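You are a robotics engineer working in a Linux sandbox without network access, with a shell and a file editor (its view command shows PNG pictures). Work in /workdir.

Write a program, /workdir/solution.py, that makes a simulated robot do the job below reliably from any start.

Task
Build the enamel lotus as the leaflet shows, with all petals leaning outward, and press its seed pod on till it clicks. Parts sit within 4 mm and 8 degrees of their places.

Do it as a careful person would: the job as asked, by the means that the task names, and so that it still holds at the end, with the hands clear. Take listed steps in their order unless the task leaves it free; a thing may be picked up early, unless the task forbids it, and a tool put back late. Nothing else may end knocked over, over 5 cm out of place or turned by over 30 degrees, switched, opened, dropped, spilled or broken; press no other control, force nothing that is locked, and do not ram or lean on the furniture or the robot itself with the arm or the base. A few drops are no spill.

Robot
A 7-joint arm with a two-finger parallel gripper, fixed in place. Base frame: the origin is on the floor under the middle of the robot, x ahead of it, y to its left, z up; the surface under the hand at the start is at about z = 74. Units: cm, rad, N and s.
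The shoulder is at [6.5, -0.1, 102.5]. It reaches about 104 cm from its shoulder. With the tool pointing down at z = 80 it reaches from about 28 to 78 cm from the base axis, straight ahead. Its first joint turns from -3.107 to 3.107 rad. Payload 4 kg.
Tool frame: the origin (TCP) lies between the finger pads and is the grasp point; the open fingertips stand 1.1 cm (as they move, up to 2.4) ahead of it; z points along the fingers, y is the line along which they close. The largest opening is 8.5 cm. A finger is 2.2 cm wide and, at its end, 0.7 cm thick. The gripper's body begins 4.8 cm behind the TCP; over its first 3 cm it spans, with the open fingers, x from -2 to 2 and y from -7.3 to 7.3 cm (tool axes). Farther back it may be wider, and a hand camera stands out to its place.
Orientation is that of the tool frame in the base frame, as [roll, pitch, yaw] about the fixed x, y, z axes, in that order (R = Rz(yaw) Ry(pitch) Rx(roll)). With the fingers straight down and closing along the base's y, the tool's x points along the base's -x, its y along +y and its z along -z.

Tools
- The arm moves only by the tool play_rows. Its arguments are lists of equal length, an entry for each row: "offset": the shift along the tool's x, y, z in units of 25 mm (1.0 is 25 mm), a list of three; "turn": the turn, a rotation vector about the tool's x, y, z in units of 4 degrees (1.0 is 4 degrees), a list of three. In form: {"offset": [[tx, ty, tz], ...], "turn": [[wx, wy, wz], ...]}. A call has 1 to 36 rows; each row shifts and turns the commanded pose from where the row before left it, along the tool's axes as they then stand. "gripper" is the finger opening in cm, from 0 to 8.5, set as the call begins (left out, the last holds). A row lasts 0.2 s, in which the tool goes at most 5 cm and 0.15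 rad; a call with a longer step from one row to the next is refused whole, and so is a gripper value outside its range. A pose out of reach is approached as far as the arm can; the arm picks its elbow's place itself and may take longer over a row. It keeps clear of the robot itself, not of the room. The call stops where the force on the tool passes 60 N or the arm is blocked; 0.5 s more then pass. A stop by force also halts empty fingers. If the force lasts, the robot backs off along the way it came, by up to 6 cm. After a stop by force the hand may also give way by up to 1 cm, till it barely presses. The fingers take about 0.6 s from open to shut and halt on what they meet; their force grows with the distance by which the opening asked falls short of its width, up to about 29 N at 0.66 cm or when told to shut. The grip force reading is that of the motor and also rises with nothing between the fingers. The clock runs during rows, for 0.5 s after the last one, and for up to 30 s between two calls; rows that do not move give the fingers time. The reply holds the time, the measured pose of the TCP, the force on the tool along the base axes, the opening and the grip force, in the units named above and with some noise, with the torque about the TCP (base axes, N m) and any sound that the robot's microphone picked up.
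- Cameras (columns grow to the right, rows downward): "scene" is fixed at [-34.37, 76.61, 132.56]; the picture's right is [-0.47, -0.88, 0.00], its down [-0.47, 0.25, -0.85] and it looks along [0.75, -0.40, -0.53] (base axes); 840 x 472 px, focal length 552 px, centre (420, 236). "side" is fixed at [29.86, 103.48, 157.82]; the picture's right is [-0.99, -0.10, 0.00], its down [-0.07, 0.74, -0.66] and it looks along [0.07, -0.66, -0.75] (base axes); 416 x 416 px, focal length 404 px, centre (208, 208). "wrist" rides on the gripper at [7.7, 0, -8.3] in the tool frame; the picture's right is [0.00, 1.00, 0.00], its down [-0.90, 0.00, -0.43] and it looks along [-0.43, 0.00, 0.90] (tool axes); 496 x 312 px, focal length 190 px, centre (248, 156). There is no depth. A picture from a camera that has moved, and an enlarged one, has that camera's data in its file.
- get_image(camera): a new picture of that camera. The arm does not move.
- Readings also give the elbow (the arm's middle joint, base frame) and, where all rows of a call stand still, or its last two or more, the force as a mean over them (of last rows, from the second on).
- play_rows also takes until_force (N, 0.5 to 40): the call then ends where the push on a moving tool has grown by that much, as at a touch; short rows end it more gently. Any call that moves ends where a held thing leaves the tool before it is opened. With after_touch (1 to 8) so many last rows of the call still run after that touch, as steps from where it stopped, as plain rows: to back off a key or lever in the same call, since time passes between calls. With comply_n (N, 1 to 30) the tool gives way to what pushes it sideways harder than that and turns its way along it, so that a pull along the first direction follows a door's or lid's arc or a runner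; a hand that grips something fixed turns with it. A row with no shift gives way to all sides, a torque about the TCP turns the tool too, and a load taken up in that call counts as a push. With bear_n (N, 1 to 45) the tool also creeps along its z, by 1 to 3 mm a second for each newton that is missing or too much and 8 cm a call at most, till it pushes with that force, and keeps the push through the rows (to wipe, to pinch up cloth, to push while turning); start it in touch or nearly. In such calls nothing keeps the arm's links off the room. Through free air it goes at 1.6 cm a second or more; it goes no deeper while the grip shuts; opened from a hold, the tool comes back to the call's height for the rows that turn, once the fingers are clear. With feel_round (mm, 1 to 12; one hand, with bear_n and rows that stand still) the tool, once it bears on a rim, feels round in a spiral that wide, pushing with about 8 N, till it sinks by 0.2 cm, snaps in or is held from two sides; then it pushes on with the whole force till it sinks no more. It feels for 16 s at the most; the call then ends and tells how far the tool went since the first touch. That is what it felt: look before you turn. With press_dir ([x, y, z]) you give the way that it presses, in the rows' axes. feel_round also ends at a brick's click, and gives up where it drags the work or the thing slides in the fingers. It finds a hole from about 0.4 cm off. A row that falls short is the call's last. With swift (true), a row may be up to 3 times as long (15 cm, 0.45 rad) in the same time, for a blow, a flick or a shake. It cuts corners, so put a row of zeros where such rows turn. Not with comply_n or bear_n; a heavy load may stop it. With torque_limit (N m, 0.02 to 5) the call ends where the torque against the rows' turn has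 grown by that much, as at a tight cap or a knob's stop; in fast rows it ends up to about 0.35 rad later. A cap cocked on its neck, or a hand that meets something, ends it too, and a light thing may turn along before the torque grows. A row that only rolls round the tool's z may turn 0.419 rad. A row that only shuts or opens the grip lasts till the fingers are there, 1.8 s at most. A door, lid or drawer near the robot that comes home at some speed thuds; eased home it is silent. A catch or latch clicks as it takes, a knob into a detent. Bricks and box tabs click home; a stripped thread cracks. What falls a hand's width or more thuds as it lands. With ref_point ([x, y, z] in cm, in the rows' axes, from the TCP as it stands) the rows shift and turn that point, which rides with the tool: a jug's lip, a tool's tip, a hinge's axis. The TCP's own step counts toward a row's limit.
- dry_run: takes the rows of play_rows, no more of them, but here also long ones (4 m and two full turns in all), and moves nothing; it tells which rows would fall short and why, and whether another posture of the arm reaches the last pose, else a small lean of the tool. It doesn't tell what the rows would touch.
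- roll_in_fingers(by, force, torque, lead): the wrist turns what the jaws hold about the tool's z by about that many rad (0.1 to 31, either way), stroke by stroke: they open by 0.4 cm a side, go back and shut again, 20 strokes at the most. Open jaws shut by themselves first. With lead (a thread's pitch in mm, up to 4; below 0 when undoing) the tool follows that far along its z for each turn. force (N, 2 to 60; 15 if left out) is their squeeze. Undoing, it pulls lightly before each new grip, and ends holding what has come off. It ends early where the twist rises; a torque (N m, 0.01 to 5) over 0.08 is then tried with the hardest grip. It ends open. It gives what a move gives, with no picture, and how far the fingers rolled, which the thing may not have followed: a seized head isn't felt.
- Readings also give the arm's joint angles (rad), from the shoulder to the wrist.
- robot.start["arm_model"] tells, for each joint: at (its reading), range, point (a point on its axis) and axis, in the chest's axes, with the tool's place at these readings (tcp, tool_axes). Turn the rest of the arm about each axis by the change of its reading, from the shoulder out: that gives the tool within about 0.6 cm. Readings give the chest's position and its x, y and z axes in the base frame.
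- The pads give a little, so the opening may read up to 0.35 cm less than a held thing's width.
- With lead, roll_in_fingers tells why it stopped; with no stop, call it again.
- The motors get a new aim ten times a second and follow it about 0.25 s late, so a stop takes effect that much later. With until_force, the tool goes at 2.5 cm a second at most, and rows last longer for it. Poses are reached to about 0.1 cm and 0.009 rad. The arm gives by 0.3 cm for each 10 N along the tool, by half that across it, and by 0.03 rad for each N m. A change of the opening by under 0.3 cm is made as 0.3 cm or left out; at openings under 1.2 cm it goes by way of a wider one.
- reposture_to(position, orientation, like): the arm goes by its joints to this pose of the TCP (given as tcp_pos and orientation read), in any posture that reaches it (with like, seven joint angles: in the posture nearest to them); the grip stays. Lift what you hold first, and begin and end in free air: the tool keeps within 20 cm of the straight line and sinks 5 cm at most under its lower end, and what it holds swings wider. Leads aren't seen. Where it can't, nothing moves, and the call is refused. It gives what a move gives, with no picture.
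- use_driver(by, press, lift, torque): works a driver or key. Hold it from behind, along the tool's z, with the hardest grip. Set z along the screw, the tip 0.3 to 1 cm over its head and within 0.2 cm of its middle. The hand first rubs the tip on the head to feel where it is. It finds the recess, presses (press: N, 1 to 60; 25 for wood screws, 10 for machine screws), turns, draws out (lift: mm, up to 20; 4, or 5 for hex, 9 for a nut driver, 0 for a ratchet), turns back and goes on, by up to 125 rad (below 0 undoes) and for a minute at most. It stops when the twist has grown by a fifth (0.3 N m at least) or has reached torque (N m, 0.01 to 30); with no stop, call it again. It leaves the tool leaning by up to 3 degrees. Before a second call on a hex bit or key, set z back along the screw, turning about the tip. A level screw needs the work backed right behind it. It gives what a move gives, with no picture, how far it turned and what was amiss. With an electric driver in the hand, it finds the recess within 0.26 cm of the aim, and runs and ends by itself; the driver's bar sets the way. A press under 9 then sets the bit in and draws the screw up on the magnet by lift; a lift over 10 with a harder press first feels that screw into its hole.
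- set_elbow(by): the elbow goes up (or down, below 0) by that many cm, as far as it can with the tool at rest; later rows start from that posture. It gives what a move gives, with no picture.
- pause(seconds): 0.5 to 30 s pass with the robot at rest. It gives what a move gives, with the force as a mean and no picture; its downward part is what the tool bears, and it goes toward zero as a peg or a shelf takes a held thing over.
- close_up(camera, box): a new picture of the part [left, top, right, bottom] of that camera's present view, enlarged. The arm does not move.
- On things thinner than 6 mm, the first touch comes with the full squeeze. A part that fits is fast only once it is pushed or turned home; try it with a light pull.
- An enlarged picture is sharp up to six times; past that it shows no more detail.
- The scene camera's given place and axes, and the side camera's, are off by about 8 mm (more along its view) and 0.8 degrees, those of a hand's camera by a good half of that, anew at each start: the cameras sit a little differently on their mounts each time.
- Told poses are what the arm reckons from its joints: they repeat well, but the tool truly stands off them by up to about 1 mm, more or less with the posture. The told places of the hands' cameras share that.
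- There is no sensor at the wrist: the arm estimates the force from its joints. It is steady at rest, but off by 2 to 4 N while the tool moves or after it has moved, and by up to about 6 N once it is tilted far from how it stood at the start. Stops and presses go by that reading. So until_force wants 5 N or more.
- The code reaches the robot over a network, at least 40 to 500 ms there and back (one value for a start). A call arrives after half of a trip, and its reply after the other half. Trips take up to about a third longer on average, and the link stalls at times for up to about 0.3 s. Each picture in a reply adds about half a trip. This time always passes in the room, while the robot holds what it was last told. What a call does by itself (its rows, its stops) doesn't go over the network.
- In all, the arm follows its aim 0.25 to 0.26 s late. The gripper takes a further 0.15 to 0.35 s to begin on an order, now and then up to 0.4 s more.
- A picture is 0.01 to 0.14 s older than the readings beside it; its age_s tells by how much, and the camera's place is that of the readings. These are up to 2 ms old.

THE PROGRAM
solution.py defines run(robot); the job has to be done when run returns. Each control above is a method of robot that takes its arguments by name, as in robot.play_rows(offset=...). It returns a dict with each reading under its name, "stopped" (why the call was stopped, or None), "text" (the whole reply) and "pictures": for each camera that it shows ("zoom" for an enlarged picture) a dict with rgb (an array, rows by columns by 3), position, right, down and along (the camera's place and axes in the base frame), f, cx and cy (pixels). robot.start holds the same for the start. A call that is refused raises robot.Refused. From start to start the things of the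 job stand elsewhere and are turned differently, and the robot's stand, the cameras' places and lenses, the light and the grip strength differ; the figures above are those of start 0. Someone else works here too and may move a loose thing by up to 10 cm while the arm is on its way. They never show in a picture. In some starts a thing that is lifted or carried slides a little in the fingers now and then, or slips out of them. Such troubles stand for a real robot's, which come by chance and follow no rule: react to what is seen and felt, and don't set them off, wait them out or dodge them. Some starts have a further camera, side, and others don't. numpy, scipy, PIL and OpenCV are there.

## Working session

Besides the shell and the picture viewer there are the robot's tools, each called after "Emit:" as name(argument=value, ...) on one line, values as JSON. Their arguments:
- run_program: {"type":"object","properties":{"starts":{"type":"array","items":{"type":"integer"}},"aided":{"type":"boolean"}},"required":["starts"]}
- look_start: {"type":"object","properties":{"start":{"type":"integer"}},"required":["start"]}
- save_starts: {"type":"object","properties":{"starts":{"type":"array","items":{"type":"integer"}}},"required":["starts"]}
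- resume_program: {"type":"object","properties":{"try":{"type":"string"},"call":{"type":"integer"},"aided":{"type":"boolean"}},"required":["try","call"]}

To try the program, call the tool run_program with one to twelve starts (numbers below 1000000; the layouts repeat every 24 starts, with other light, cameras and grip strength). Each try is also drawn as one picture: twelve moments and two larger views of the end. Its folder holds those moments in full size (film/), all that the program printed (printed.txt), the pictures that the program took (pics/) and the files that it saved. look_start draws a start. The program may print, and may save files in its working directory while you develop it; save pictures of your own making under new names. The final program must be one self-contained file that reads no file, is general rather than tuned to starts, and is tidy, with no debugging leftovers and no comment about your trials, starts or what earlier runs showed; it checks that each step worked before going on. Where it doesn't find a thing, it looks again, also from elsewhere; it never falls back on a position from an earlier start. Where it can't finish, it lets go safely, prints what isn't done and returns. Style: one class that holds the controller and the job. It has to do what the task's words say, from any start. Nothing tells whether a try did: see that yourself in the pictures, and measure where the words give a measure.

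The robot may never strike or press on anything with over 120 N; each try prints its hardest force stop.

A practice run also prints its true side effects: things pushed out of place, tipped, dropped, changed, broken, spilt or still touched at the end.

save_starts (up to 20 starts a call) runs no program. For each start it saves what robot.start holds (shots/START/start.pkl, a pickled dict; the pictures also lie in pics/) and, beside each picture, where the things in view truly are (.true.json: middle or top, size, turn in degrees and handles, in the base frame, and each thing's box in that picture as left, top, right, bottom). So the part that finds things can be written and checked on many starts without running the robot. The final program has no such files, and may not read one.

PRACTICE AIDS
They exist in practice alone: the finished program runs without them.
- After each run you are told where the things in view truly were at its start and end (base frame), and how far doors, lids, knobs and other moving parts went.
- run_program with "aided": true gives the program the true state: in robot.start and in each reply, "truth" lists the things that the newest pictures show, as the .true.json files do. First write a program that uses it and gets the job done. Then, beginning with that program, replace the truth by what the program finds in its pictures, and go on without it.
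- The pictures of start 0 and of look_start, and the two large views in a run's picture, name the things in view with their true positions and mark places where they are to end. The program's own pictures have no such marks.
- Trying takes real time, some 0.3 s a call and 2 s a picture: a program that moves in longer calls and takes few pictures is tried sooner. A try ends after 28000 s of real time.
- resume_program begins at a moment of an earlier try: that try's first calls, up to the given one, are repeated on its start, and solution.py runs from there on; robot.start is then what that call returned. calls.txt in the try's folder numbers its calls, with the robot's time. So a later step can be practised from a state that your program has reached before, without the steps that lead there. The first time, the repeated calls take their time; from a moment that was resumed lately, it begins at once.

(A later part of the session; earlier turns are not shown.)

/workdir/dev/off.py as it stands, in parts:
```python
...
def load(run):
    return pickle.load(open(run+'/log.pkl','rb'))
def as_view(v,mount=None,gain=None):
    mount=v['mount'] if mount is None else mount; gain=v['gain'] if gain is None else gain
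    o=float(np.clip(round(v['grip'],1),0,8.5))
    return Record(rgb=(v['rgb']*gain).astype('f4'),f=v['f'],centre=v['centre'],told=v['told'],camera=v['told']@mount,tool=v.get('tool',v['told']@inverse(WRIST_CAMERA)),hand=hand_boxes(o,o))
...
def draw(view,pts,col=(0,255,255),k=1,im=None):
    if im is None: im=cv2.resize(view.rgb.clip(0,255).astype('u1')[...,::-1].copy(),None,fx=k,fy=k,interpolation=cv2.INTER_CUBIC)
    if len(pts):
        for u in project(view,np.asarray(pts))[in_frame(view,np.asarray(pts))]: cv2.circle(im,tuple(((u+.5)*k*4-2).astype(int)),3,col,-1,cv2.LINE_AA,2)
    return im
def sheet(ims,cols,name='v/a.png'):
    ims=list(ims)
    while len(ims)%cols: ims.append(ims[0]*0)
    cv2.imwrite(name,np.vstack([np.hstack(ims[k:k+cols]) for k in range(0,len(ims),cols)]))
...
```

Emit:
run_program(starts=[20,21,22,23,19,38,49,50,51,53,58,59])

```text
start 20: the program ran to its end; ended at 2116 s after 1186 calls; force stops 0; side effects: none; picture: runs/027_start20/film.png
truly, at the start (base frame, cm): lotus stand middle [47.1, 29.8, 78.5], turned -82.0 degrees; large petal middle [10.7, 57.7, 75.6], turned -158.0 degrees; large petal middle [30.8, 53.9, 75.0], turned 123.0 degrees; large petal middle [20.7, 44.1, 74.5], turned -14.0 degrees; large petal middle [16.1, 71.8, 74.7], turned 168.0 degrees; large petal middle [36.6, 65.2, 74.9], turned -51.0 degrees; small petal middle [54.8, 18.3, 75.3], turned 15.0 degrees; small petal middle [73.6, 9.8, 75.3], turned 122.0 degrees; small petal middle [68.9, -2.8, 74.6], turned 12.0 degrees; small petal middle [78.6, 15.8, 75.3], turned 145.0 degrees; small petal middle [57.9, 7.6, 75.8], turned 38.0 degrees; seed pod middle [68.5, 11.3, 76.4], turned 163.0 degrees
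truly, at the end (base frame, cm): lotus stand middle [47.1, 29.8, 78.5], turned -82.0 degrees; large petal middle [52.2, 34.8, 83.7], turned 44.0 degrees; large petal middle [53.4, 26.5, 83.7], turned -28.0 degrees; large petal middle [43.9, 36.2, 83.7], turned 116.0 degrees; large petal middle [40.0, 28.8, 83.7], turned -172.0 degrees; large petal middle [45.9, 22.8, 83.7], turned -100.0 degrees; small petal middle [51.0, 30.3, 84.4], turned 8.0 degrees; small petal middle [43.6, 31.6, 84.4], turned 152.0 degrees; small petal middle [44.3, 27.1, 84.4], turned -136.0 degrees; small petal middle [47.7, 33.7, 84.4], turned 80.0 degrees; small petal middle [48.8, 26.3, 84.4], turned -64.0 degrees; seed pod middle [47.1, 29.8, 84.1], turned 120.0 degrees; small petal board middle [66.3, 15.6, 75.2], turned -37.0 degrees
The lotus is built and its pod has clicked.
e e lS lS lTc e lS lTc e lS 0 DRAG e lR lS i sR sS sS sTc e sT e sT e sR sS DRAG e DRAG e sR sS 0 DRAG e sTc e sT e sT e sT e sR sS i pT e pE pS i flower 11 real 1578

start 21: the program ran to its end; ended at 1780 s after 1010 calls; force stops 0; side effects: none; picture: runs/027_start21/film.png
truly, at the start (base frame, cm): lotus stand middle [41.3, 24.7, 78.5], turned -87.0 degrees; large petal middle [26.5, 53.6, 75.0], turned 146.0 degrees; large petal middle [20.7, 61.9, 76.0], turned 18.0 degrees; large petal middle [21.8, 48.5, 78.4], turned 52.0 degrees; large petal middle [28.8, 67.6, 74.7], turned 35.0 degrees; large petal middle [7.9, 61.9, 75.0], turned -80.0 degrees; small petal middle [59.6, 2.6, 75.8], turned 31.0 degrees; small petal middle [49.9, 10.4, 74.8], turned 17.0 degrees; small petal middle [69.3, -1.6, 75.0], turned -115.0 degrees; small petal middle [67.9, 27.1, 75.4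], turned 46.0 degrees; small petal middle [75.9, 17.2, 75.4], turned -58.0 degrees; seed pod middle [74.1, 2.6, 76.1], turned -9.0 degrees; small petal board middle [66.0, 12.6, 75.2], turned -50.0 degrees
truly, at the end (base frame, cm): lotus stand middle [41.3, 24.7, 78.5], turned -87.0 degrees; large petal middle [47.3, 20.7, 83.7], turned -33.0 degrees; large petal middle [38.8, 31.3, 83.7], turned 111.0 degrees; large petal middle [46.9, 29.1, 83.7], turned 39.0 degrees; large petal middle [39.5, 17.8, 83.7], turned -105.0 degrees; large petal middle [34.2, 24.3, 83.7], turned -177.0 degrees; small petal middle [38.1, 26.8, 84.4], turned 147.0 degrees; small petal middle [45.3, 24.8, 84.4], turned 3.0 degrees; small petal middle [38.3, 22.2, 84.4], turned -141.0 degrees; small petal middle [42.7, 21.0, 84.4], turned -69.0 degrees; small petal middle [42.4, 28.4, 84.4], turned 75.0 degrees; seed pod middle [82.6, -12.1, 75.5], turned 136.0 degrees; small petal board middle [66.0, 12.6, 75.2], turned -50.0 degrees
Setback: the arm was stopped on its way.
Setback: no seed pod can be got at.
Setback: no seed pod can be got at.
Setback: no seed pod can be got at.
Setback: no seed pod can be got at.
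Setback: no seed pod can be got at.
Setback: no seed pod can be got at.
Setback: no seed pod can be got at.
Setback: no seed pod can be got at.
Setback: no seed pod can be got at.
Setback: no seed pod can be got at.
Setback: no seed pod can be got at.
Setback: no seed pod can be got at.
STOP
e e lS lS lS lS ! e lS i ? e sS sRxx sS sT e sR sS sT e sR sS sTc e sR sS i ? e 0 DRAG e 0 DRAG e 0 DRAG e 0 e ! 0 e ! 0 e ! 0 e ! 0 e ! 0 e ! 0 e ! 0 e ! 0 e ! 0 e ! 0 e ! 0 e ! flower 10 real 1427

start 22: the program ran to its end; ended at 1784 s after 798 calls; force stops 0; side effects: none; picture: runs/027_start22/film.png
truly, at the start (base frame, cm): lotus stand middle [30.4, 35.4, 78.5], turned 89.0 degrees; large petal middle [6.1, 59.3, 74.7], turned -82.0 degrees; large petal middle [26.2, 56.3, 75.0], turned 118.0 degrees; large petal middle [18.0, 47.9, 74.7], turned -85.0 degrees; large petal middle [33.7, 67.9, 75.0], turned 172.0 degrees; large petal middle [28.0, 73.3, 74.9], turned 128.0 degrees; small petal middle [67.3, 22.7, 75.4], turned -154.0 degrees; small petal middle [74.3, 23.3, 74.9], turned -97.0 degrees; small petal middle [45.5, 20.3, 74.7], turned 78.0 degrees; small petal middle [61.2, 8.6, 75.3], turned -97.0 degrees; small petal middle [65.3, 13.6, 75.4], turned -131.0 degrees; seed pod middle [61.0, 34.1, 76.4], turned -147.0 degrees; large petal board middle [20.2, 64.0, 75.2], turned -45.0 degrees
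truly, at the end (base frame, cm): lotus stand middle [30.4, 35.4, 78.5], turned 89.0 degrees; large petal middle [32.5, 28.6, 83.7], turned -73.0 degrees; large petal middle [24.7, 39.7, 83.7], turned 143.0 degrees; large petal middle [37.5, 35.3, 83.7], turned -1.0 degrees; large petal middle [32.7, 42.2, 83.7], turned 71.0 degrees; large petal middle [24.6, 31.3, 83.7], turned -145.0 degrees; small petal middle [26.5, 35.5, 84.4], turned 179.0 degrees; small petal middle [29.2, 31.7, 84.4], turned -109.0 degrees; small petal middle [33.6, 37.7, 84.4], turned 35.0 degrees; small petal middle [29.3, 39.2, 84.4], turned 107.0 degrees; small petal middle [33.6, 33.1, 84.4], turned -37.0 degrees; seed pod middle [30.4, 35.4, 84.1], turned 179.0 degrees; small petal board middle [60.1, 22.0, 75.2], turned -59.0 degrees; lotus leaflet middle [64.1, 56.6, 87.3], turned -45.0 degrees
The lotus is built and its pod has clicked.
e e lS lS lS lTc e lS lTc e lS i sS sS sR sS sTc e sR sS sTc e sR sS i pE pS i flower 11 real 1348

start 23: the program ran to its end; ended at 2041 s after 1030 calls; force stops 0; side effects: none; picture: runs/027_start23/film.png
truly, at the start (base frame, cm): lotus stand middle [24.5, 35.8, 78.5], turned 141.0 degrees; large petal middle [4.3, 64.5, 74.8], turned -146.0 degrees; large petal middle [23.9, 57.1, 75.2], turned 178.0 degrees; large petal middle [19.0, 46.7, 76.4], turned -135.0 degrees; large petal middle [15.1, 52.3, 76.3], turned -138.0 degrees; large petal middle [24.2, 70.6, 74.5], turned -74.0 degrees; small petal middle [57.6, 25.4, 75.3], turned -42.0 degrees; small petal middle [76.6, 14.1, 75.4], turned 70.0 degrees; small petal middle [71.9, 6.0, 75.2], turned 126.0 degrees; small petal middle [59.5, 32.5, 74.6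], turned 12.0 degrees; small petal middle [41.4, 11.2, 74.5], turned -171.0 degrees; seed pod middle [70.2, 17.3, 76.4], turned -70.0 degrees; large petal board middle [16.6, 58.6, 75.2], turned -47.0 degrees
truly, at the end (base frame, cm): lotus stand middle [24.6, 35.8, 78.5], turned 141.0 degrees; large petal middle [24.2, 28.7, 83.7], turned -93.0 degrees; large petal middle [20.7, 41.8, 83.7], turned 123.0 degrees; large petal middle [17.7, 33.9, 83.7], turned -165.0 degrees; large petal middle [31.2, 33.2, 83.7], turned -21.0 degrees; large petal middle [29.0, 41.4, 83.7], turned 51.0 degrees; small petal middle [28.3, 36.8, 84.4], turned 15.0 degrees; small petal middle [26.7, 32.5, 84.4], turned -57.0 degrees; small petal middle [20.9, 37.2, 84.4], turned 159.0 degrees; small petal middle [24.8, 39.7, 84.4], turned 87.0 degrees; small petal middle [22.1, 32.8, 84.4], turned -129.0 degrees; seed pod middle [24.6, 35.8, 84.1], turned -9.0 degrees
Setback: the fingers did not close on the large petal.
Setback: the fingers did not close on the small petal.
Setback: the fingers did not close on the small petal.
The lotus is built and its pod has clicked.
e e lS lS lTc e lS lTc e lS e ! lS i sS ? e sT e e ! e ! sS ? e sTc e sR sS ? e sTc e DRAG e DRAG ? e sR sS sTc e sR sS i pE pS i flower 11 real 1579

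start 19: the program ran to its end; ended at 2409 s after 1216 calls; force stops 0; side effects: none; picture: runs/027_start19/film.png
truly, at the start (base frame, cm): lotus stand middle [48.2, 19.2, 78.5], turned -45.0 degrees; large petal middle [19.7, 59.3, 75.0], turned 20.0 degrees; large petal middle [43.6, 49.6, 75.2], turned 55.0 degrees; large petal middle [36.4, 40.6, 74.7], turned -67.0 degrees; large petal middle [33.4, 64.4, 75.2], turned -29.0 degrees; large petal middle [36.1, 57.8, 75.2], turned 141.0 degrees; small petal middle [76.1, 15.6, 76.0], turned -67.0 degrees; small petal middle [74.3, 22.8, 75.4], turned -44.0 degrees; small petal middle [60.5, 7.3, 76.3], turned 57.0 degrees; small petal middle [76.1, 2.3, 76.1], turned 53.0 degrees; small petal middle [69.9, -5.0, 74.5], turned -56.0 degrees; seed pod middle [88.4, 7.9, 76.3], turned -15.0 degrees
truly, at the end (base frame, cm): lotus stand middle [48.2, 19.2, 78.5], turned -45.0 degrees; large petal middle [41.8, 22.4, 83.7], turned 153.0 degrees; large petal middle [49.2, 26.3, 83.7], turned 81.0 degrees; large petal middle [55.2, 20.4, 83.7], turned 9.0 degrees; large petal middle [43.2, 14.1, 83.7], turned -135.0 degrees; large petal middle [51.4, 12.9, 83.7], turned -63.0 degrees; small petal middle [50.9, 22.0, 84.4], turned 45.0 degrees; small petal middle [44.3, 18.6, 84.4], turned -171.0 degrees; small petal middle [47.6, 15.4, 84.4], turned -99.0 degrees; small petal middle [51.7, 17.5, 84.4], turned -27.0 degrees; small petal middle [46.4, 22.7, 84.4], turned 117.0 degrees; seed pod middle [48.2, 19.2, 84.1], turned -170.0 degrees; small petal board middle [74.7, 10.5, 75.2], turned -37.0 degrees
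Setback: the fingers did not close on the small petal.
The lotus is built and its pod has clicked.
e e lS lS lS lSx lTc e lS i sS e ! sT e sT e sTc e sS sTc e sR sS sT e sT e sT e sTc e sR sS DRAG e sT e sT e sR sS i pT e pT e pT e pE pS i flower 11 real 1827

start 38: the program ran to its end; ended at 2242 s after 1128 calls; force stops 0; side effects: none; picture: runs/027_start38/film.png
truly, at the start (base frame, cm): lotus stand middle [44.9, 25.5, 78.5], turned -45.0 degrees; large petal middle [40.0, 58.0, 75.0], turned -125.0 degrees; large petal middle [10.0, 60.0, 74.7], turned 177.0 degrees; large petal middle [26.4, 38.4, 74.4], turned -6.0 degrees; large petal middle [15.8, 47.2, 74.3], turned -39.0 degrees; large petal middle [24.2, 66.5, 75.2], turned -46.0 degrees; small petal middle [69.4, 27.8, 75.0], turned -84.0 degrees; small petal middle [69.7, -2.9, 75.2], turned 4.0 degrees; small petal middle [84.1, 13.7, 75.3], turned -163.0 degrees; small petal middle [75.8, 21.7, 75.4], turned -37.0 degrees; small petal middle [57.5, 6.5, 74.5], turned -61.0 degrees; seed pod middle [71.4, -10.9, 75.5], turned -133.0 degrees; small petal board middle [71.8, 12.4, 75.2], turned -45.0 degrees
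truly, at the end (base frame, cm): lotus stand middle [44.9, 25.5, 78.5], turned -45.0 degrees; large petal middle [38.5, 28.8, 83.7], turned 153.0 degrees; large petal middle [46.0, 32.5, 83.7], turned 81.0 degrees; large petal middle [51.9, 26.6, 83.7], turned 9.0 degrees; large petal middle [48.1, 19.1, 83.7], turned -63.0 degrees; large petal middle [39.8, 20.5, 83.7], turned -135.0 degrees; small petal middle [47.6, 28.3, 84.4], turned 45.0 degrees; small petal middle [43.1, 29.0, 84.4], turned 117.0 degrees; small petal middle [48.4, 23.7, 84.4], turned -27.0 degrees; small petal middle [44.3, 21.6, 84.4], turned -99.0 degrees; small petal middle [41.0, 24.9, 84.4], turned -171.0 degrees; seed pod middle [44.9, 25.5, 84.1], turned 8.0 degrees; small petal board middle [71.8, 12.4, 75.2], turned -45.0 degrees
Setback: the fingers did not close on the large petal.
Setback: the hand did not get where it was sent.
Setback: the hand did not get where it was sent.
The lotus is built and its pod has clicked.
e e lS lS lS e ! lTc e lS ? e lTc e lR lS i sT e ! e sTc e sSx sTc e sS sTc e sR sS 0 DRAG ? e sTc e sR sS 0 DRAG ? e 0 DRAG e sR sS i pT e pE ! e i pS i flower 11 real 1669

start 49: the program ran to its end; ended at 2011 s after 1010 calls; force stops 0; side effects: none; picture: runs/027_start49/film.png
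truly, at the start (base frame, cm): lotus stand middle [50.4, 27.8, 78.5], turned 94.0 degrees; large petal middle [12.7, 57.5, 74.3], turned -148.0 degrees; large petal middle [25.7, 48.9, 76.1], turned 108.0 degrees; large petal middle [42.3, 60.0, 74.8], turned 101.0 degrees; large petal middle [20.9, 67.2, 74.7], turned 106.0 degrees; large petal middle [35.2, 48.5, 75.0], turned 144.0 degrees; small petal middle [57.0, 14.4, 75.3], turned -85.0 degrees; small petal middle [70.7, 27.6, 75.3], turned 123.0 degrees; small petal middle [64.4, 4.8, 75.8], turned 74.0 degrees; small petal middle [73.7, 9.7, 76.0], turned -72.0 degrees; small petal middle [79.0, 19.1, 75.3], turned -138.0 degrees; seed pod middle [84.3, 11.3, 76.4], turned -60.0 degrees; small petal board middle [71.7, 13.9, 75.2], turned -52.0 degrees
truly, at the end (base frame, cm): lotus stand middle [50.4, 27.8, 78.5], turned 94.0 degrees; large petal middle [53.0, 21.2, 83.7], turned -68.0 degrees; large petal middle [44.4, 31.6, 83.7], turned 148.0 degrees; large petal middle [44.9, 23.3, 83.7], turned -140.0 degrees; large petal middle [57.5, 28.2, 83.7], turned 4.0 degrees; large petal middle [52.2, 34.7, 83.7], turned 76.0 degrees; small petal middle [49.4, 24.0, 84.4], turned -104.0 degrees; small petal middle [48.9, 31.5, 84.4], turned 112.0 degrees; small petal middle [53.4, 30.3, 84.4], turned 40.0 degrees; small petal middle [46.5, 27.6, 84.4], turned -176.0 degrees; small petal middle [53.7, 25.7, 84.4], turned -32.0 degrees; seed pod middle [50.4, 27.8, 84.1], turned 3.0 degrees; small petal board middle [71.7, 13.9, 75.2], turned -52.0 degrees
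Setback: the hand did not get where it was sent.
Setback: the hand did not get where it was sent.
Setback: the arm was stopped on its way.
The lotus is built and its pod has clicked.
e e lS lS lS lR lS ! e lS i ! e i sR sS sR sS sR sS sTc e sR sS 0 DRAG e sTc e ! e sTc e sTc e sR sS i pE pS i flower 11 real 1478

start 50: the program ran to its end; ended at 2478 s after 1243 calls; force stops 0; side effects: lt outer1 is still touched; picture: runs/027_start50/film.png
truly, at the start (base frame, cm): lotus stand middle [35.3, 37.4, 78.5], turned 26.0 degrees; large petal middle [7.7, 61.5, 75.0], turned -117.0 degrees; large petal middle [19.5, 45.2, 74.6], turned 139.0 degrees; large petal middle [27.0, 62.2, 76.4], turned -150.0 degrees; large petal middle [20.5, 72.9, 75.0], turned 7.0 degrees; large petal middle [32.1, 56.1, 75.2], turned 72.0 degrees; small petal middle [57.9, 12.5, 76.4], turned 87.0 degrees; small petal middle [59.2, 4.2, 74.5], turned -54.0 degrees; small petal middle [70.8, 5.7, 76.1], turned 21.0 degrees; small petal middle [71.0, 28.0, 75.4], turned 8.0 degrees; small petal middle [74.9, 20.6, 75.4], turned 108.0 degrees; seed pod middle [85.9, 17.4, 75.8], turned 116.0 degrees; small petal board middle [70.2, 14.5, 75.2], turned -46.0 degrees
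truly, at the end (base frame, cm): lotus stand middle [35.3, 37.4, 78.5], turned 26.0 degrees; large petal middle [30.2, 32.4, 83.7], turned -136.0 degrees; large petal middle [53.0, 24.8, 83.0], turned -93.0 degrees; large petal middle [27.1, 62.2, 76.4], turned -150.0 degrees; large petal middle [20.5, 72.9, 75.0], turned 7.0 degrees; large petal middle [32.1, 56.1, 75.2], turned 72.0 degrees; small petal middle [57.0, 11.8, 75.8], turned 53.0 degrees; small petal middle [59.2, 4.2, 74.5], turned -54.0 degrees; small petal middle [70.7, 5.8, 76.1], turned 20.0 degrees; small petal middle [71.0, 28.1, 75.4], turned 8.0 degrees; small petal middle [74.9, 20.6, 75.4], turned 108.0 degrees; seed pod middle [85.9, 17.4, 75.8], turned 115.0 degrees; small petal board middle [70.2, 14.6, 75.2], turned -47.0 degrees; lotus leaflet middle [64.5, 66.1, 87.3], turned -59.0 degrees
Setback: the hand did not get where it was sent.
Traceback (most recent call last):
  File "solution.py", line 2259, in run
    try: b.build()
         ~~~~~~~^^
  File "solution.py", line 2145, in build
    raise RuntimeError("repeated attempts brought no progress")
RuntimeError: repeated attempts brought no progress

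e e e e e e e e e e e e e e e lR lS 0 DRAG e lR lT e lRxxx lT e lRx lT e lRxxx lT e lRxxx ! lRxxx lT e lR lT e lRxxx lT e lRx lT e lRxxx lT e flower 1 real 1753

start 51: the program ran to its end; ended at 2483 s after 1259 calls; force stops 0; side effects: none; picture: runs/027_start51/film.png
truly, at the start (base frame, cm): lotus stand middle [42.1, 26.5, 78.5], turned 57.0 degrees; large petal middle [34.5, 54.8, 75.0], turned -122.0 degrees; large petal middle [21.8, 65.5, 75.2], turned -30.0 degrees; large petal middle [24.9, 43.5, 75.2], turned -165.0 degrees; large petal middle [8.3, 54.9, 75.2], turned -55.0 degrees; large petal middle [29.5, 60.5, 74.7], turned 54.0 degrees; small petal middle [64.6, 28.7, 75.2], turned -34.0 degrees; small petal middle [62.4, 22.0, 76.2], turned 164.0 degrees; small petal middle [49.2, 10.0, 74.6], turned -28.0 degrees; small petal middle [77.9, 16.5, 74.5], turned -37.0 degrees; small petal middle [66.4, 17.7, 76.1], turned 27.0 degrees; seed pod middle [68.7, 3.6, 76.4], turned -18.0 degrees; large petal board middle [19.1, 52.5, 75.2], turned -40.0 degrees
truly, at the end (base frame, cm): lotus stand middle [42.1, 26.5, 78.5], turned 57.0 degrees; large petal middle [48.1, 22.7, 83.7], turned -33.0 degrees; large petal middle [35.0, 26.1, 83.7], turned -177.0 degrees; large petal middle [47.7, 31.1, 83.7], turned 39.0 degrees; large petal middle [40.4, 19.6, 83.7], turned -105.0 degrees; large petal middle [39.5, 33.2, 83.7], turned 111.0 degrees; small petal middle [43.1, 30.3, 84.4], turned 75.0 degrees; small petal middle [43.6, 22.9, 84.4], turned -69.0 degrees; small petal middle [39.1, 24.1, 84.4], turned -141.0 degrees; small petal middle [38.8, 28.7, 84.4], turned 147.0 degrees; small petal middle [46.1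, 26.8, 84.4], turned 3.0 degrees; seed pod middle [42.1, 26.5, 84.1], turned 67.0 degrees; small petal board middle [63.8, 12.9, 75.2], turned -57.0 degrees
Setback: the hand did not get where it was sent.
Setback: the arm was stopped on its way.
Setback: the arm was stopped on its way.
The lotus is built and its pod has clicked.
e e lS lSx lS lS lTc e lRxxx lS i sS sT e ! e sTc e sS sTc e sR sS sT e ! e 0 DRAG e sT e sT e sR ! e i sT e sT e sR sS 0 DRAG e sTc e sR sS i pE pS i flower 11 real 1880

start 53: the program ran to its end; ended at 1981 s after 937 calls; force stops 0; side effects: none; picture: runs/027_start53/film.png
truly, at the start (base frame, cm): lotus stand middle [34.0, 25.0, 78.5], turned -1.0 degrees; large petal middle [6.3, 52.1, 74.4], turned -70.0 degrees; large petal middle [31.2, 48.6, 75.0], turned 140.0 degrees; large petal middle [19.1, 42.8, 75.6], turned -90.0 degrees; large petal middle [21.1, 67.4, 75.2], turned -133.0 degrees; large petal middle [32.9, 63.3, 74.7], turned -2.0 degrees; small petal middle [63.4, 23.4, 75.3], turned -144.0 degrees; small petal middle [52.1, 6.9, 76.0], turned 94.0 degrees; small petal middle [71.0, -7.0, 74.5], turned 60.0 degrees; small petal middle [75.5, 13.5, 75.3], turned -105.0 degrees; small petal middle [54.8, 2.0, 75.0], turned -10.0 degrees; seed pod middle [73.1, 2.6, 76.4], turned 95.0 degrees; small petal board middle [66.1, 9.1, 75.2], turned -42.0 degrees
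truly, at the end (base frame, cm): lotus stand middle [34.0, 25.0, 78.5], turned -1.0 degrees; large petal middle [38.4, 30.7, 83.7], turned 53.0 degrees; large petal middle [27.2, 22.9, 83.7], turned -163.0 degrees; large petal middle [40.8, 22.6, 83.7], turned -19.0 degrees; large petal middle [30.0, 30.9, 83.7], turned 125.0 degrees; large petal middle [33.9, 17.8, 83.7], turned -91.0 degrees; small petal middle [36.3, 21.8, 84.4], turned -55.0 degrees; small petal middle [34.2, 28.9, 84.4], turned 89.0 degrees; small petal middle [31.6, 21.9, 84.4], turned -127.0 degrees; small petal middle [30.4, 26.3, 84.4], turned 161.0 degrees; small petal middle [37.8, 26.1, 84.4], turned 17.0 degrees; seed pod middle [34.0, 25.0, 84.1], turned -128.0 degrees; small petal board middle [66.1, 9.1, 75.2], turned -42.0 degrees
Setback: the arm was stopped on its way.
Setback: the part in the fingers can't be made out.
Setback: the part in the fingers can't be made out.
Setback: the part in the fingers can't be made out.
Setback: the part in the fingers can't be made out.
Setback: the arm was stopped on its way.
The lotus is built and its pod has clicked.
e e lS lS lS ! e i lS 0 DRAG e lTc e lTc e lS i sS sR sS sR sS sTc e sR sS sTc e sR sS i ! ! pT ! ! PUT_AWAY ! e pE pS i flower 11 real 1463

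start 58: the program ran to its end; ended at 1639 s after 881 calls; force stops 0; side effects: none; picture: runs/027_start58/film.png
truly, at the start (base frame, cm): lotus stand middle [37.6, 41.4, 78.5], turned 156.0 degrees; large petal middle [0.7, 63.3, 75.5], turned -127.0 degrees; large petal middle [18.9, 80.4, 74.5], turned -62.0 degrees; large petal middle [30.7, 64.7, 74.7], turned -42.0 degrees; large petal middle [7.4, 57.8, 75.5], turned -125.0 degrees; large petal middle [22.8, 67.7, 75.2], turned -67.0 degrees; small petal middle [67.9, 35.4, 75.2], turned -116.0 degrees; small petal middle [44.5, 23.2, 75.4], turned -144.0 degrees; small petal middle [66.6, 14.9, 75.3], turned 72.0 degrees; small petal middle [57.0, 26.7, 76.1], turned 99.0 degrees; small petal middle [61.8, 39.4, 75.3], turned 72.0 degrees; seed pod middle [80.1, 10.0, 75.5], turned -64.0 degrees
truly, at the end (base frame, cm): lotus stand middle [37.6, 41.4, 78.5], turned 156.0 degrees; large petal middle [44.7, 40.7, 83.7], turned -6.0 degrees; large petal middle [31.4, 37.8, 83.7], turned -150.0 degrees; large petal middle [32.2, 46.1, 83.7], turned 138.0 degrees; large petal middle [39.1, 34.4, 83.7], turned -78.0 degrees; large petal middle [40.4, 48.0, 83.7], turned 66.0 degrees; small petal middle [41.0, 43.4, 84.4], turned 30.0 degrees; small petal middle [36.0, 37.8, 84.4], turned -114.0 degrees; small petal middle [36.7, 45.2, 84.4], turned 102.0 degrees; small petal middle [40.5, 38.8, 84.4], turned -42.0 degrees; small petal middle [33.7, 41.8, 84.4], turned 174.0 degrees; seed pod middle [37.6, 41.4, 84.1], turned -125.0 degrees; small petal board middle [60.8, 25.1, 75.2], turned -40.0 degrees
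Setback: the arm was stopped on its way.
The lotus is built and its pod has clicked.
e e lS lS lS lS lTc e lS i sS sR sS ! e sR sS sTc e sR sS 0 DRAG e 0 DRAG e sR sS i pT e pE pS i flower 11 real 1274

start 59: the program ran to its end; ended at 1635 s after 808 calls; force stops 0; side effects: none; picture: runs/027_start59/film.png
truly, at the start (base frame, cm): lotus stand middle [41.9, 43.5, 78.5], turned -104.0 degrees; large petal middle [8.4, 68.0, 75.2], turned -58.0 degrees; large petal middle [20.7, 74.9, 75.2], turned -47.0 degrees; large petal middle [21.0, 44.2, 74.3], turned -138.0 degrees; large petal middle [24.6, 59.6, 75.2], turned -123.0 degrees; large petal middle [32.1, 67.5, 75.0], turned -108.0 degrees; small petal middle [63.1, 34.0, 75.3], turned -77.0 degrees; small petal middle [57.8, 6.7, 74.5], turned 145.0 degrees; small petal middle [67.8, 14.1, 75.4], turned 146.0 degrees; small petal middle [73.3, 8.7, 74.7], turned 180.0 degrees; small petal middle [69.0, 29.7, 75.4], turned 179.0 degrees; seed pod middle [73.7, 24.2, 76.4], turned 166.0 degrees
truly, at the end (base frame, cm): lotus stand middle [41.9, 43.5, 78.5], turned -104.0 degrees; large petal middle [38.1, 37.5, 83.7], turned -122.0 degrees; large petal middle [46.4, 38.0, 83.7], turned -50.0 degrees; large petal middle [48.5, 46.2, 83.7], turned 22.0 degrees; large petal middle [35.0, 45.3, 83.7], turned 166.0 degrees; large petal middle [41.4, 50.7, 83.7], turned 94.0 degrees; small petal middle [38.2, 42.1, 84.4], turned -158.0 degrees; small petal middle [42.1, 39.6, 84.4], turned -86.0 degrees; small petal middle [44.0, 46.9, 84.4], turned 58.0 degrees; small petal middle [39.4, 46.5, 84.4], turned 130.0 degrees; small petal middle [45.7, 42.6, 84.4], turned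 -14.0 degrees; seed pod middle [41.9, 43.5, 84.1], turned 157.0 degrees; lotus leaflet middle [63.4, 58.4, 87.3], turned -49.0 degrees; small petal board middle [65.1, 19.6, 75.2], turned -45.0 degrees
The lotus is built and its pod has clicked.
e e lS lS lS lS lTc e lS i sS sR sS sTc e sR sS 0 DRAG e sR sS 0 DRAG e sR sS i pE pS i flower 11 real 1257
```

```bash
cd /workdir && export OMP_NUM_THREADS=1
grep -n "pod\|drag" runs/027_start21/notes.txt | cut -c1-200 | head -30; echo; head -90 runs/027_start50/notes.txt | cut -c1-200
```

```text
345:1333 v180 plan pod [73.47  2.59 76.27] -> end shut 3.2 worth 0.72 0.18 tilt 26 grip [2.64 0.   3.58] [180.  50.   0.]
349:1385 v184 drag [ 82.23 -11.38  77.58] [-0.87  0.5   0.  ] -40 tilt 65 [82.45 -8.84 75.15] [79.2 -1.1 -4.7]
358:1439 v188 drag [ 81.31 -11.07  77.39] [-0.26  0.97  0.  ] -40 tilt 42 [82.21 -8.66 75.24] [ 81.5 -28.  -16.3]
368:1485 v192 drag [ 81.25 -11.08  77.42] [-0.97 -0.26  0.  ] -40 tilt 42 [82.3  -8.72 75.24] [ 81.8 -14.3 -21.9]
378:1552 v199 SETBACK no seed pod can be got at
381:1571 v202 SETBACK no seed pod can be got at
384:1592 v205 SETBACK no seed pod can be got at
387:1612 v208 SETBACK no seed pod can be got at
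390:1633 v211 SETBACK no seed pod can be got at
393:1654 v214 SETBACK no seed pod can be got at
396:1674 v217 SETBACK no seed pod can be got at
399:1695 v220 SETBACK no seed pod can be got at
402:1716 v223 SETBACK no seed pod can be got at
405:1737 v226 SETBACK no seed pod can be got at
408:1757 v229 SETBACK no seed pod can be got at
411:1779 v232 SETBACK no seed pod can be got at

136 v20 examine [23.72 60.72 73.98] 21 l0.82 l0.74 l0.73 flower 0
167 v23 examine [70.26 14.81 73.98] 21 l0.82 l0.74 l0.73 p0.75 s0.45 s0.55 s0.58 s0.46 flower 0
207 v26 examine [33.13 35.36 73.98] 21 l0.82 l0.74 p0.75 s0.45 s0.55 s0.58 s0.46 l0.72 flower 0
242 v29 examine [16.24 52.41 73.98] 21 l0.82 p0.75 s0.45 s0.55 s0.58 s0.46 l0.81 l0.72 flower 0
274 v32 examine [50.03 18.32 73.98] 21 l0.82 p0.75 s0.55 s0.46 l0.81 l0.72 s0.47 s0.52 s0.56 flower 0
309 v35 examine [-2.06 70.88 73.98] 21 p0.75 s0.55 s0.46 l0.72 s0.47 s0.52 s0.56 l0.83 l0.80 flower 0
338 v38 examine [68.33 -0.15 73.98] 21 p0.75 s0.46 l0.72 l0.83 l0.80 s0.61 s0.50 s0.52 s0.48 flower 0
383 v41 examine [50.18 52.26 73.98] 21 p0.75 s0.46 l0.72 l0.83 l0.80 s0.61 s0.50 s0.52 s0.48 flower 0
429 v44 examine [33.28 69.31 73.98] 21 p0.75 s0.46 l0.72 l0.80 s0.61 s0.50 s0.52 s0.48 l0.75 flower 0
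443 v45 examine [60.24 61.06 79.78] 9 p0.75 s0.46 l0.72 l0.80 s0.61 s0.50 s0.52 s0.48 l0.75 flower 0
449 v46 examine [58.93 65.25 79.78] 9 p0.75 s0.46 l0.72 l0.80 s0.61 s0.50 s0.52 s0.48 l0.75 flower 0
476 v49 examine [67.07 35.21 73.98] 21 p0.75 l0.72 l0.80 s0.61 s0.50 s0.48 l0.75 s0.53 s0.51 flower 0
523 v52 examine [14.98 87.77 73.98] 21 p0.75 l0.72 l0.80 s0.61 s0.50 s0.48 s0.53 s0.51 l0.83 flower 0
546 v55 examine [66.34 52.14 78.78] 9 p0.75 l0.72 l0.80 s0.61 s0.50 s0.48 s0.53 s0.51 l0.83 flower 0
570 v58 examine [85.37 16.75 73.98] 21 l0.72 l0.80 s0.61 s0.50 l0.83 s0.62 p0.77 s0.60 s0.56 flower 0
570 v58 plan large [ 7.17 61.12 74.96] -> rack shut 5.3 worth 0.57 0.08 tilt 31 grip [-3.37  0.    2.74] [180. -30.   0.]
604 v59  renew True [ 0.02 -0.06  0.  ] 1.0
604 v59  replan large [ 7.19 61.05 74.96] -> rack shut 5.3 worth 0.56 0.07 tilt 31 grip [-3.37  0.    2.74] [180. -30.   0.]
609 v59   play {'until_force': 8} stop: None F [-1.5, -0.8, 0.1] w 6.25 z 76.63
611 v59   play {'gripper': 0.0} stop: None F [-1.1, -1.0, 1.5] w 5.17 z 76.7
616 v60   held n1 0.90 tab moved [0.24 0.05 0.46] turn [ 2.5  5.  -2. ] vs rough [0.02 0.   0.01]
616 v60   route 3 edge -6 top 104 clear 1.0
634 v61   held n2 0.83 tab moved [-0.02 -0.01 -0.01] turn [-0.  -0.3  0.2] vs rough [-0.03  0.03  0.02]
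634 v62   goal [-0.05  0.02] 0.2
634 v62   route 1 edge 11 top 87 clear 1.0
636 v62 insert large rack 1 [64.1   8.85 76.48] [ 0.   0.  43.5] tilt 24
639 v63   held n3 0.93 tab moved [ 0.01 -0.01 -0.  ] turn [0.2 0.  0.1] vs rough [-0.01  0.01  0.  ]
642 v64   held n4 0.93 tab moved [ 0.01 -0.   -0.  ] turn [ 0.1  0.1 -0. ] vs rough [-0.01  0.01  0.  ]
642 v64   slot [0. 0.]
648 v64   play {'until_force': 6} stop: None F [-3.0, -3.1, 1.4] w 5.17 z 81.3
649 v65   push 0.8 res [-0.01  0.08] reached 0.79
653 v66   push 1.35 res None reached 1.40
658 v66 plan large [66.17 10.82 78.87] -> stand shut 5.3 worth 0.67 0.67 tilt 13 grip [ 1.95 -0.07  4.38] [ 175.8   10.2 -175.1]
677 v67  renew True [-0.02 -0.06  0.  ] 0.1
677 v67  replan large [66.16 10.76 78.87] -> stand shut 5.3 worth 0.67 0.67 tilt 13 grip [ 1.95 -0.07  4.38] [ 175.8   10.2 -175.1]
681 v67   play {'until_force': 8} stop: None F [1.0, 0.0, 0.2] w 6.2 z 80.28
683 v67   play {'gripper': 0.0} stop: None F [0.7, 0.1, 0.5] w 5.17 z 80.33
688 v68   held n1 0.88 tab moved [ 0.04 -0.    0.05] turn [0.3 0.3 0.3] vs rough [ 0.09 -0.02 -0.03]
688 v68   route 2 edge 7 top 104 clear 1.0
699 v69   held n2 0.91 tab moved [-0.01 -0.   -0.01] turn [ 0.3 -0.3  0.6] vs rough [ 0.07  0.01 -0.02]
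699 v70   goal [-0.04 -0.02] 0.0
699 v70   route 1 edge 7 top 96 clear 1.0
701 v70 insert large stand ('large', 3) [31.98 34.32 81.78] [   0.     0.  -135.9] tilt 11
706 v71   held n3 0.92 tab moved [-0.02 -0.    0.01] turn [-0.  -0.3 -0. ] vs rough [ 0.06  0.01 -0.02]
709 v72   held n4 0.93 tab moved [-0.01  0.    0.  ] turn [-0.  -0.2  0. ] vs rough [ 0.05  0.01 -0.02]
709 v72   slot [0. 0.]
714 v72   play {'until_force': 6} stop: None F [-1.3, -2.3, 1.3] w 5.17 z 86.35
716 v73   push 0.8 res [0.03 0.02] reached 0.87
719 v74   push 1.35 res None reached 1.30
726 v75   seated ('large', 3) True 0.88 [0.01 0.01 0.06] [ 0.4 -0.   0.2]
726 v75 plan NONE
726 v75 drag [18.89 45.47 75.47] [-0.97 -0.26  0.  ] -40 tilt 0 [22.23 44.1  75.43] [-32.7  48.8 135.6]
730 v75   play {'gripper': 0.0} stop: None F [0.7, -0.7, -1.9] w 0.0 z 91.66
740 v76  renew True [-0.01 -0.06  0.  ] 1.6
744 v76   play {'until_force': 8} stop: None F [0.3, -0.6, -0.2] w 0.0 z 78.62
748 v76   play {'until_force': 5} stop: None F [-0.8, -0.8, 4.5] w 0.0 z 77.27
751 v76   play {'bear_n': 9} stop: None F [4.8, -0.2, 9.5] w 0.0 z 76.88
751 v76   OFF True [ 0.27  0.23 -0.21] 0.008 [ 1.47  0.73  0.17  1.82 -0.2   0.6   0.22] []
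753 v76   OFF False [-0.02  0.01 -0.73] 0.006 [ 1.48  0.68  0.18  1.81 -0.18  0.66  0.21] []
779 v79 examine [17.2  45.02 75.47] 9 s0.61 s0.50 l0.83 s0.62 p0.77 s0.60 s0.56 l0.86 flower 1
779 v79 plan large [15.57 44.43 74.63] -> rack shut 5.3 worth 0.61 0.07 tilt 1 grip [-4.11 -0.    1.21] [180. -50.   0.]
794 v80  renew True [-0.08  0.04  0.  ] 0.3
794 v80  replan large [15.49 44.47 74.63] -> rack shut 5.3 worth 0.61 0.07 tilt 1 grip [-4.11 -0.    1.21] [180. -50.   0.]
798 v80   play {'until_force': 8} stop: None F [-0.2, -0.1, 0.5] w 6.2 z 76.2
800 v80   play {'gripper': 0.0} stop: None F [-0.4, -0.1, 0.7] w 5.19 z 76.25
805 v81   held n1 0.80 tab moved [-0.11 -0.01 -0.01] turn [ 0.7 -2.7  0.2] vs rough [0.01 0.01 0.02]
805 v81   route 2 edge 8 top 104 clear -2.2
819 v82   held n2 0.87 tab moved [-0.03 -0.01  0.09] turn [-0.   1.   0.1] vs rough [0.01 0.   0.02]
819 v83   goal [-0.  0.] 0.1
819 v83   route 1 edge 19 top 86 clear 1.0
822 v83 insert large rack 1 [64.1   8.85 76.48] [ 0.   0.  43.6] tilt 51
824 v84   held n3 0.91 tab moved [-0.   -0.   -0.02] turn [ 0.  -0.3 -0. ] vs rough [-0.01  0.   -0.  ]
828 v85   held n4 0.89 tab moved [-0.   -0.01  0.  ] turn [-0.   0.   0.1] vs rough [ 0. -0. -0.]
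828 v85   slot [0. 0.]
834 v85   play {'until_force': 6} stop: None F [-1.7, -1.7, 0.0] w 5.19 z 81.22
835 v86   push 0.8 res [0.04 0.05] reached 0.79
838 v87   push 1.35 res None reached 1.38
844 v87 plan large [66.16 10.82 78.87] -> table shut 5.3 worth 0.74 -0.35 tilt 16 grip [ 3.49 -0.    2.92] [180. -20. 180.]
866 v88  renew True [-0.   -0.02  0.  ] 0.5
866 v88  replan large [66.16 10.8  78.87] -> table shut 5.3 worth 0.74 -0.35 tilt 16 grip [3.49 0.   2.92] [180. -20. 180.]
871 v88   play {'until_force': 8} stop: None F [0.2, -1.3, -0.2] w 6.25 z 80.21
873 v88   play {'gripper': 0.0} stop: None F [0.1, -1.1, -0.4] w 5.17 z 80.29
878 v89   held n1 0.79 tab moved [ 0.09  0.05 -0.2 ] turn [-1.3 -0.9 -1.4] vs rough [ 0.06  0.06 -0.16]
878 v89   route 1 edge 20 top 86 clear 1.0
889 v89 set_down large table None [53.06 27.46 75.41] [  0.   26.5 -92.9] tilt 7
890 v90   held n2 0.76 tab moved [-0.07  0.08  0.22] turn [-2.7 -1.9 -0.3] vs rough [ 0.04  0.   -0.05]
895 v91   held n3 0.75 tab moved [ 0.01 -0.08 -0.02] turn [2.7 0.4 0.9] vs rough [-0.01 -0.06  0.01]
898 v91   play {'until_force': 6} stop: None F [0.1, -0.2, -1.2] w 5.17 z 77.68
929 v94 examine [52.88 23.96 76.48] 8 s0.61 s0.50 l0.83 s0.62 p0.77 s0.60 s0.56 l0.87 flower 1
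929 v94 plan large [52.99 24.29 74.56] -> rack shut 5.3 worth 0.74 0.20 tilt 1 grip [-4.11  0.    1.2 ] [180. -50.   0.]
```

```bash
cd /workdir && export OMP_NUM_THREADS=1 && sed -n 90,175p runs/027_start50/notes.txt | cut -c1-170; cat > dev/t40.py <<'EOF'
exec(open('dev/off.py').read())
L=load('runs/027_start50')
sheet([draw(as_view(L['views'][i]),[]) for i in (18,19,20,21,22,23,59,63,64)],3)
print(L['mount'])
EOF
python3 dev/t40.py
```

```text
929 v94 plan large [52.99 24.29 74.56] -> rack shut 5.3 worth 0.74 0.20 tilt 1 grip [-4.11  0.    1.2 ] [180. -50.   0.]
949 v95  renew True [-0.03 -0.06  0.  ] 0.0
949 v95  replan large [52.97 24.23 74.56] -> rack shut 5.3 worth 0.74 0.20 tilt 1 grip [-4.11  0.    1.2 ] [180. -50.   0.]
953 v95   play {'until_force': 8} stop: None F [0.4, 0.4, 1.2] w 6.07 z 76.12
956 v95   play {'gripper': 0.0} stop: None F [0.4, 0.4, 1.0] w 5.17 z 76.17
960 v96   held n1 0.87 tab moved [-0.01  0.    0.07] turn [ 1.4 -0.3 -0.5] vs rough [ 0.01 -0.01  0.01]
960 v96   route 3 edge 8 top 87 clear 0.6
972 v97   held n2 0.86 tab moved [-0.04 -0.04 -0.02] turn [ 0.4 -1.2  0.5] vs rough [-0.01  0.   -0.01]
972 v98   goal [0.09 0.02] 0.4
972 v98   route 1 edge 8 top 86 clear 0.9
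974 v98 insert large rack 1 [64.15  8.93 76.48] [ 0.   0.  43.2] tilt 51
977 v99   held n3 0.89 tab moved [-0.    0.01  0.01] turn [-0.3  0.2 -0.2] vs rough [-0.02  0.01 -0.01]
980 v100   held n4 0.88 tab moved [ 0.01 -0.    0.  ] turn [0.1 0.1 0.1] vs rough [-0.01  0.   -0.01]
980 v100   slot [0. 0.]
986 v100   play {'until_force': 6} stop: stopped in row 8: the force on the tool changed by as much as was asked; th F [-0.9, -2.2, 0.2] w 5.17 z 81.84
987 v101   push 0.8 res [ 0.01 -0.03] reached -0.01
991 v102   held n4 0.90 tab moved [-0.03 -0.   -0.22] turn [ 0.2 -2.4  0.1] vs rough [-0.01  0.   -0.02]
995 v103   held n4 0.86 tab moved [ 0.   -0.01  0.01] turn [0.1 0.1 0.1] vs rough [-0.01  0.   -0.01]
995 v103   slot [0. 0.]
1000 v103   play {'until_force': 6} stop: stopped in row 7: the force on the tool changed by as much as was asked; th F [-1.1, -0.4, -0.3] w 5.17 z 81.83
1001 v104   push 0.8 res [ 0.06 -0.06] reached 0.00
1005 v105   held n4 0.88 tab moved [-0.01  0.01 -0.13] turn [ 0.  -1.3 -0.1] vs rough [-0.01  0.   -0.02]
1008 v106   held n4 0.84 tab moved [ 0.   -0.01  0.  ] turn [0.1 0.1 0.1] vs rough [-0.   -0.   -0.01]
1008 v106   slot [0. 0.]
1014 v106   play {'until_force': 6} stop: stopped in row 7: the force on the tool changed by as much as was asked; th F [-0.6, -1.6, 0.0] w 5.17 z 81.86
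1015 v107   push 0.8 res [-0.01  0.03] reached 0.00
1019 v108   held n4 0.87 tab moved [-0.01  0.01 -0.07] turn [ 0.  -0.8 -0.1] vs rough [-0.    0.   -0.01]
1022 v109   held n4 0.89 tab moved [-0.01 -0.   -0.01] turn [-0.  -0.2  0. ] vs rough [-0.01  0.   -0.02]
1022 v109   slot [0. 0.]
1028 v109   play {'until_force': 6} stop: None F [-0.5, -1.4, 0.5] w 5.17 z 81.13
1029 v110   push 0.8 res [-0.06 -0.02] reached 0.73
1032 v111   push 1.35 res None reached 1.31
1038 v111 plan large [66.23 10.89 78.87] -> table shut 5.3 worth 0.74 -0.35 tilt 16 grip [ 3.49 -0.    2.92] [180. -20. 180.]
1061 v112  renew True [-0.06 -0.11  0.  ] 0.6
1061 v112  replan large [66.16 10.78 78.87] -> table shut 5.3 worth 0.74 -0.35 tilt 16 grip [ 3.49 -0.    2.92] [180. -20. 180.]
1066 v112   play {'until_force': 8} stop: None F [-0.5, -1.4, 0.3] w 6.2 z 80.27
1068 v112   play {'gripper': 0.0} stop: None F [-0.5, -1.4, 0.2] w 5.17 z 80.31
1073 v113   held n1 0.79 tab moved [ 0.09  0.07 -0.18] turn [-1.1 -0.8 -0.9] vs rough [ 0.13  0.05 -0.25]
1073 v113   route 1 edge 20 top 86 clear 1.0
1084 v113 set_down large table None [53.06 27.46 75.41] [  0.   26.5 -92.9] tilt 6
1086 v114   held n2 0.79 tab moved [ 0.14  0.17 -0.17] turn [-6.1  0.3 -2.3] vs rough [ 0.08 -0.01 -0.11]
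1090 v115   held n3 0.74 tab moved [-0.15 -0.01  0.2 ] turn [ 0.4 -2.3  0. ] vs rough [-0.07 -0.02  0.09]
1094 v115   play {'until_force': 6} stop: None F [0.9, -0.5, 0.5] w 5.17 z 77.55
1124 v118 examine [52.88 23.96 76.48] 8 s0.61 s0.50 l0.83 s0.62 p0.77 s0.60 s0.56 l0.88 flower 1
1124 v118 plan large [52.53 24.3  74.56] -> rack shut 5.3 worth 0.74 0.20 tilt 1 grip [-4.11 -0.    1.2 ] [180. -50.   0.]
1145 v119  renew True [-0.04 -0.08  0.  ] 0.0
1145 v119  replan large [52.48 24.23 74.56] -> rack shut 5.3 worth 0.74 0.20 tilt 1 grip [-4.11 -0.    1.2 ] [180. -50.   0.]
1149 v119   play {'until_force': 8} stop: None F [0.9, -0.6, 1.7] w 6.07 z 76.08
1151 v119   play {'gripper': 0.0} stop: None F [0.0, -0.5, 0.2] w 5.17 z 76.16
1156 v120   held n1 0.86 tab moved [-0.04  0.    0.06] turn [ 1.4 -0.4 -0.4] vs rough [ 0. -0.  0.]
1156 v120   route 3 edge 8 top 87 clear 0.6
1168 v121   held n2 0.86 tab moved [-0.04 -0.03 -0.02] turn [ 0.4 -1.2  0.4] vs rough [-0.01  0.   -0.01]
1168 v122   goal [-0.05  0.04] 0.1
1168 v122   route 1 edge 8 top 86 clear 0.9
1170 v122 insert large rack 1 [64.09  8.93 76.48] [ 0.   0.  43.2] tilt 51
1173 v123   held n3 0.88 tab moved [0.   0.01 0.  ] turn [-0.1  0.2 -0.2] vs rough [-0.02  0.01 -0.01]
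1177 v124   held n4 0.89 tab moved [ 0.01 -0.    0.01] turn [0.1 0.1 0. ] vs rough [-0.01  0.01 -0.01]
1177 v124   slot [0. 0.]
1182 v124   play {'until_force': 6} stop: stopped in row 8: the force on the tool changed by as much as was asked; th F [0.2, -0.3, -0.3] w 5.17 z 81.89
1183 v125   push 0.8 res [ 0.08 -0.  ] reached -0.01
1188 v126   held n4 0.87 tab moved [-0.   -0.   -0.04] turn [ 0.2 -0.4  0.1] vs rough [-0.    0.    0.02]
1191 v127   held n4 0.89 tab moved [ 0. -0. -0.] turn [-0.   0.   0.1] vs rough [-0.   -0.    0.03]
1191 v127   slot [0. 0.]
1196 v127   play {'until_force': 6} stop: None F [-0.8, -2.0, -0.4] w 5.17 z 81.05
1198 v128   push 0.8 res [-0.05  0.1 ] reached 0.79
1201 v129   push 1.35 res None reached 1.42
1208 v129 plan large [66.17 10.88 78.87] -> table shut 5.3 worth 0.74 -0.35 tilt 16 grip [ 3.49 -0.    2.92] [180. -20. 180.]
1216 v129   OFF True [-0.04 -0.08 -0.2 ] 0.006 [-0.29  0.68 -0.08  2.07  1.29 -0.68 -0.45] []
1230 v130  renew True [-0.02 -0.08  0.  ] 0.7
1230 v130  replan large [66.15 10.8  78.87] -> table shut 5.3 worth 0.74 -0.35 tilt 16 grip [ 3.49 -0.    2.92] [180. -20. 180.]
1235 v130   play {'until_force': 8} stop: None F [-0.1, -1.4, 1.1] w 6.2 z 80.25
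1237 v130   play {'gripper': 0.0} stop: None F [0.5, -1.2, 1.1] w 5.17 z 80.3
1242 v131   held n1 0.79 tab moved [ 0.08  0.09 -0.16] turn [-2.5 -1.  -1.6] vs rough [ 0.07  0.06 -0.16]
1242 v131   route 1 edge 20 top 86 clear 1.0
1253 v131 set_down large table None [53.06 27.46 75.41] [  0.   26.5 -92.9] tilt 7
1255 v132   held n2 0.74 tab moved [-0.02  0.07  0.16] turn [-2.7 -1.2 -0.5] vs rough [ 0.03 -0.   -0.04]
1259 v133   held n3 0.73 tab moved [-0.3   0.1   0.32] turn [-3.3 -6.  -1.2] vs rough [ 0.04 -0.01 -0.04]
1263 v133   play {'until_force': 6} stop: None F [0.6, -0.9, 1.1] w 5.17 z 77.55
1294 v136 examine [52.88 23.96 76.48] 8 s0.61 s0.50 l0.83 s0.62 p0.77 s0.60 s0.56 l0.83 flower 1
1294 v136 plan large [53.06 24.19 74.58] -> rack shut 5.3 worth 0.75 0.21 tilt 1 grip [-4.11  0.    1.18] [180. -50.   0.]
1314 v137  renew True [-0.02 -0.07  0.  ] 0.1
1314 v137  replan large [53.04 24.12 74.58] -> rack shut 5.3 worth 0.75 0.21 tilt 1 grip [-4.11  0.    1.18] [180. -50.   0.]
1319 v137   play {'until_force': 8} stop: None F [0.8, -0.8, 0.0] w 6.07 z 76.18
1321 v137   play {'gripper': 0.0} stop: None F [0.5, -0.9, 2.5] w 5.17 z 76.22
1326 v138   held n1 0.86 tab moved [-0.05  0.    0.07] turn [ 2.  -0.3 -0.8] vs rough [ 0.02 -0.02  0.04]
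1326 v138   route 3 edge 8 top 87 clear 0.6
[[ 1.   -0.   -0.   -0.09]
 [ 0.    1.   -0.    0.56]
 [ 0.    0.    1.    0.1 ]
 [ 0.    0.    0.    1.  ]]
```

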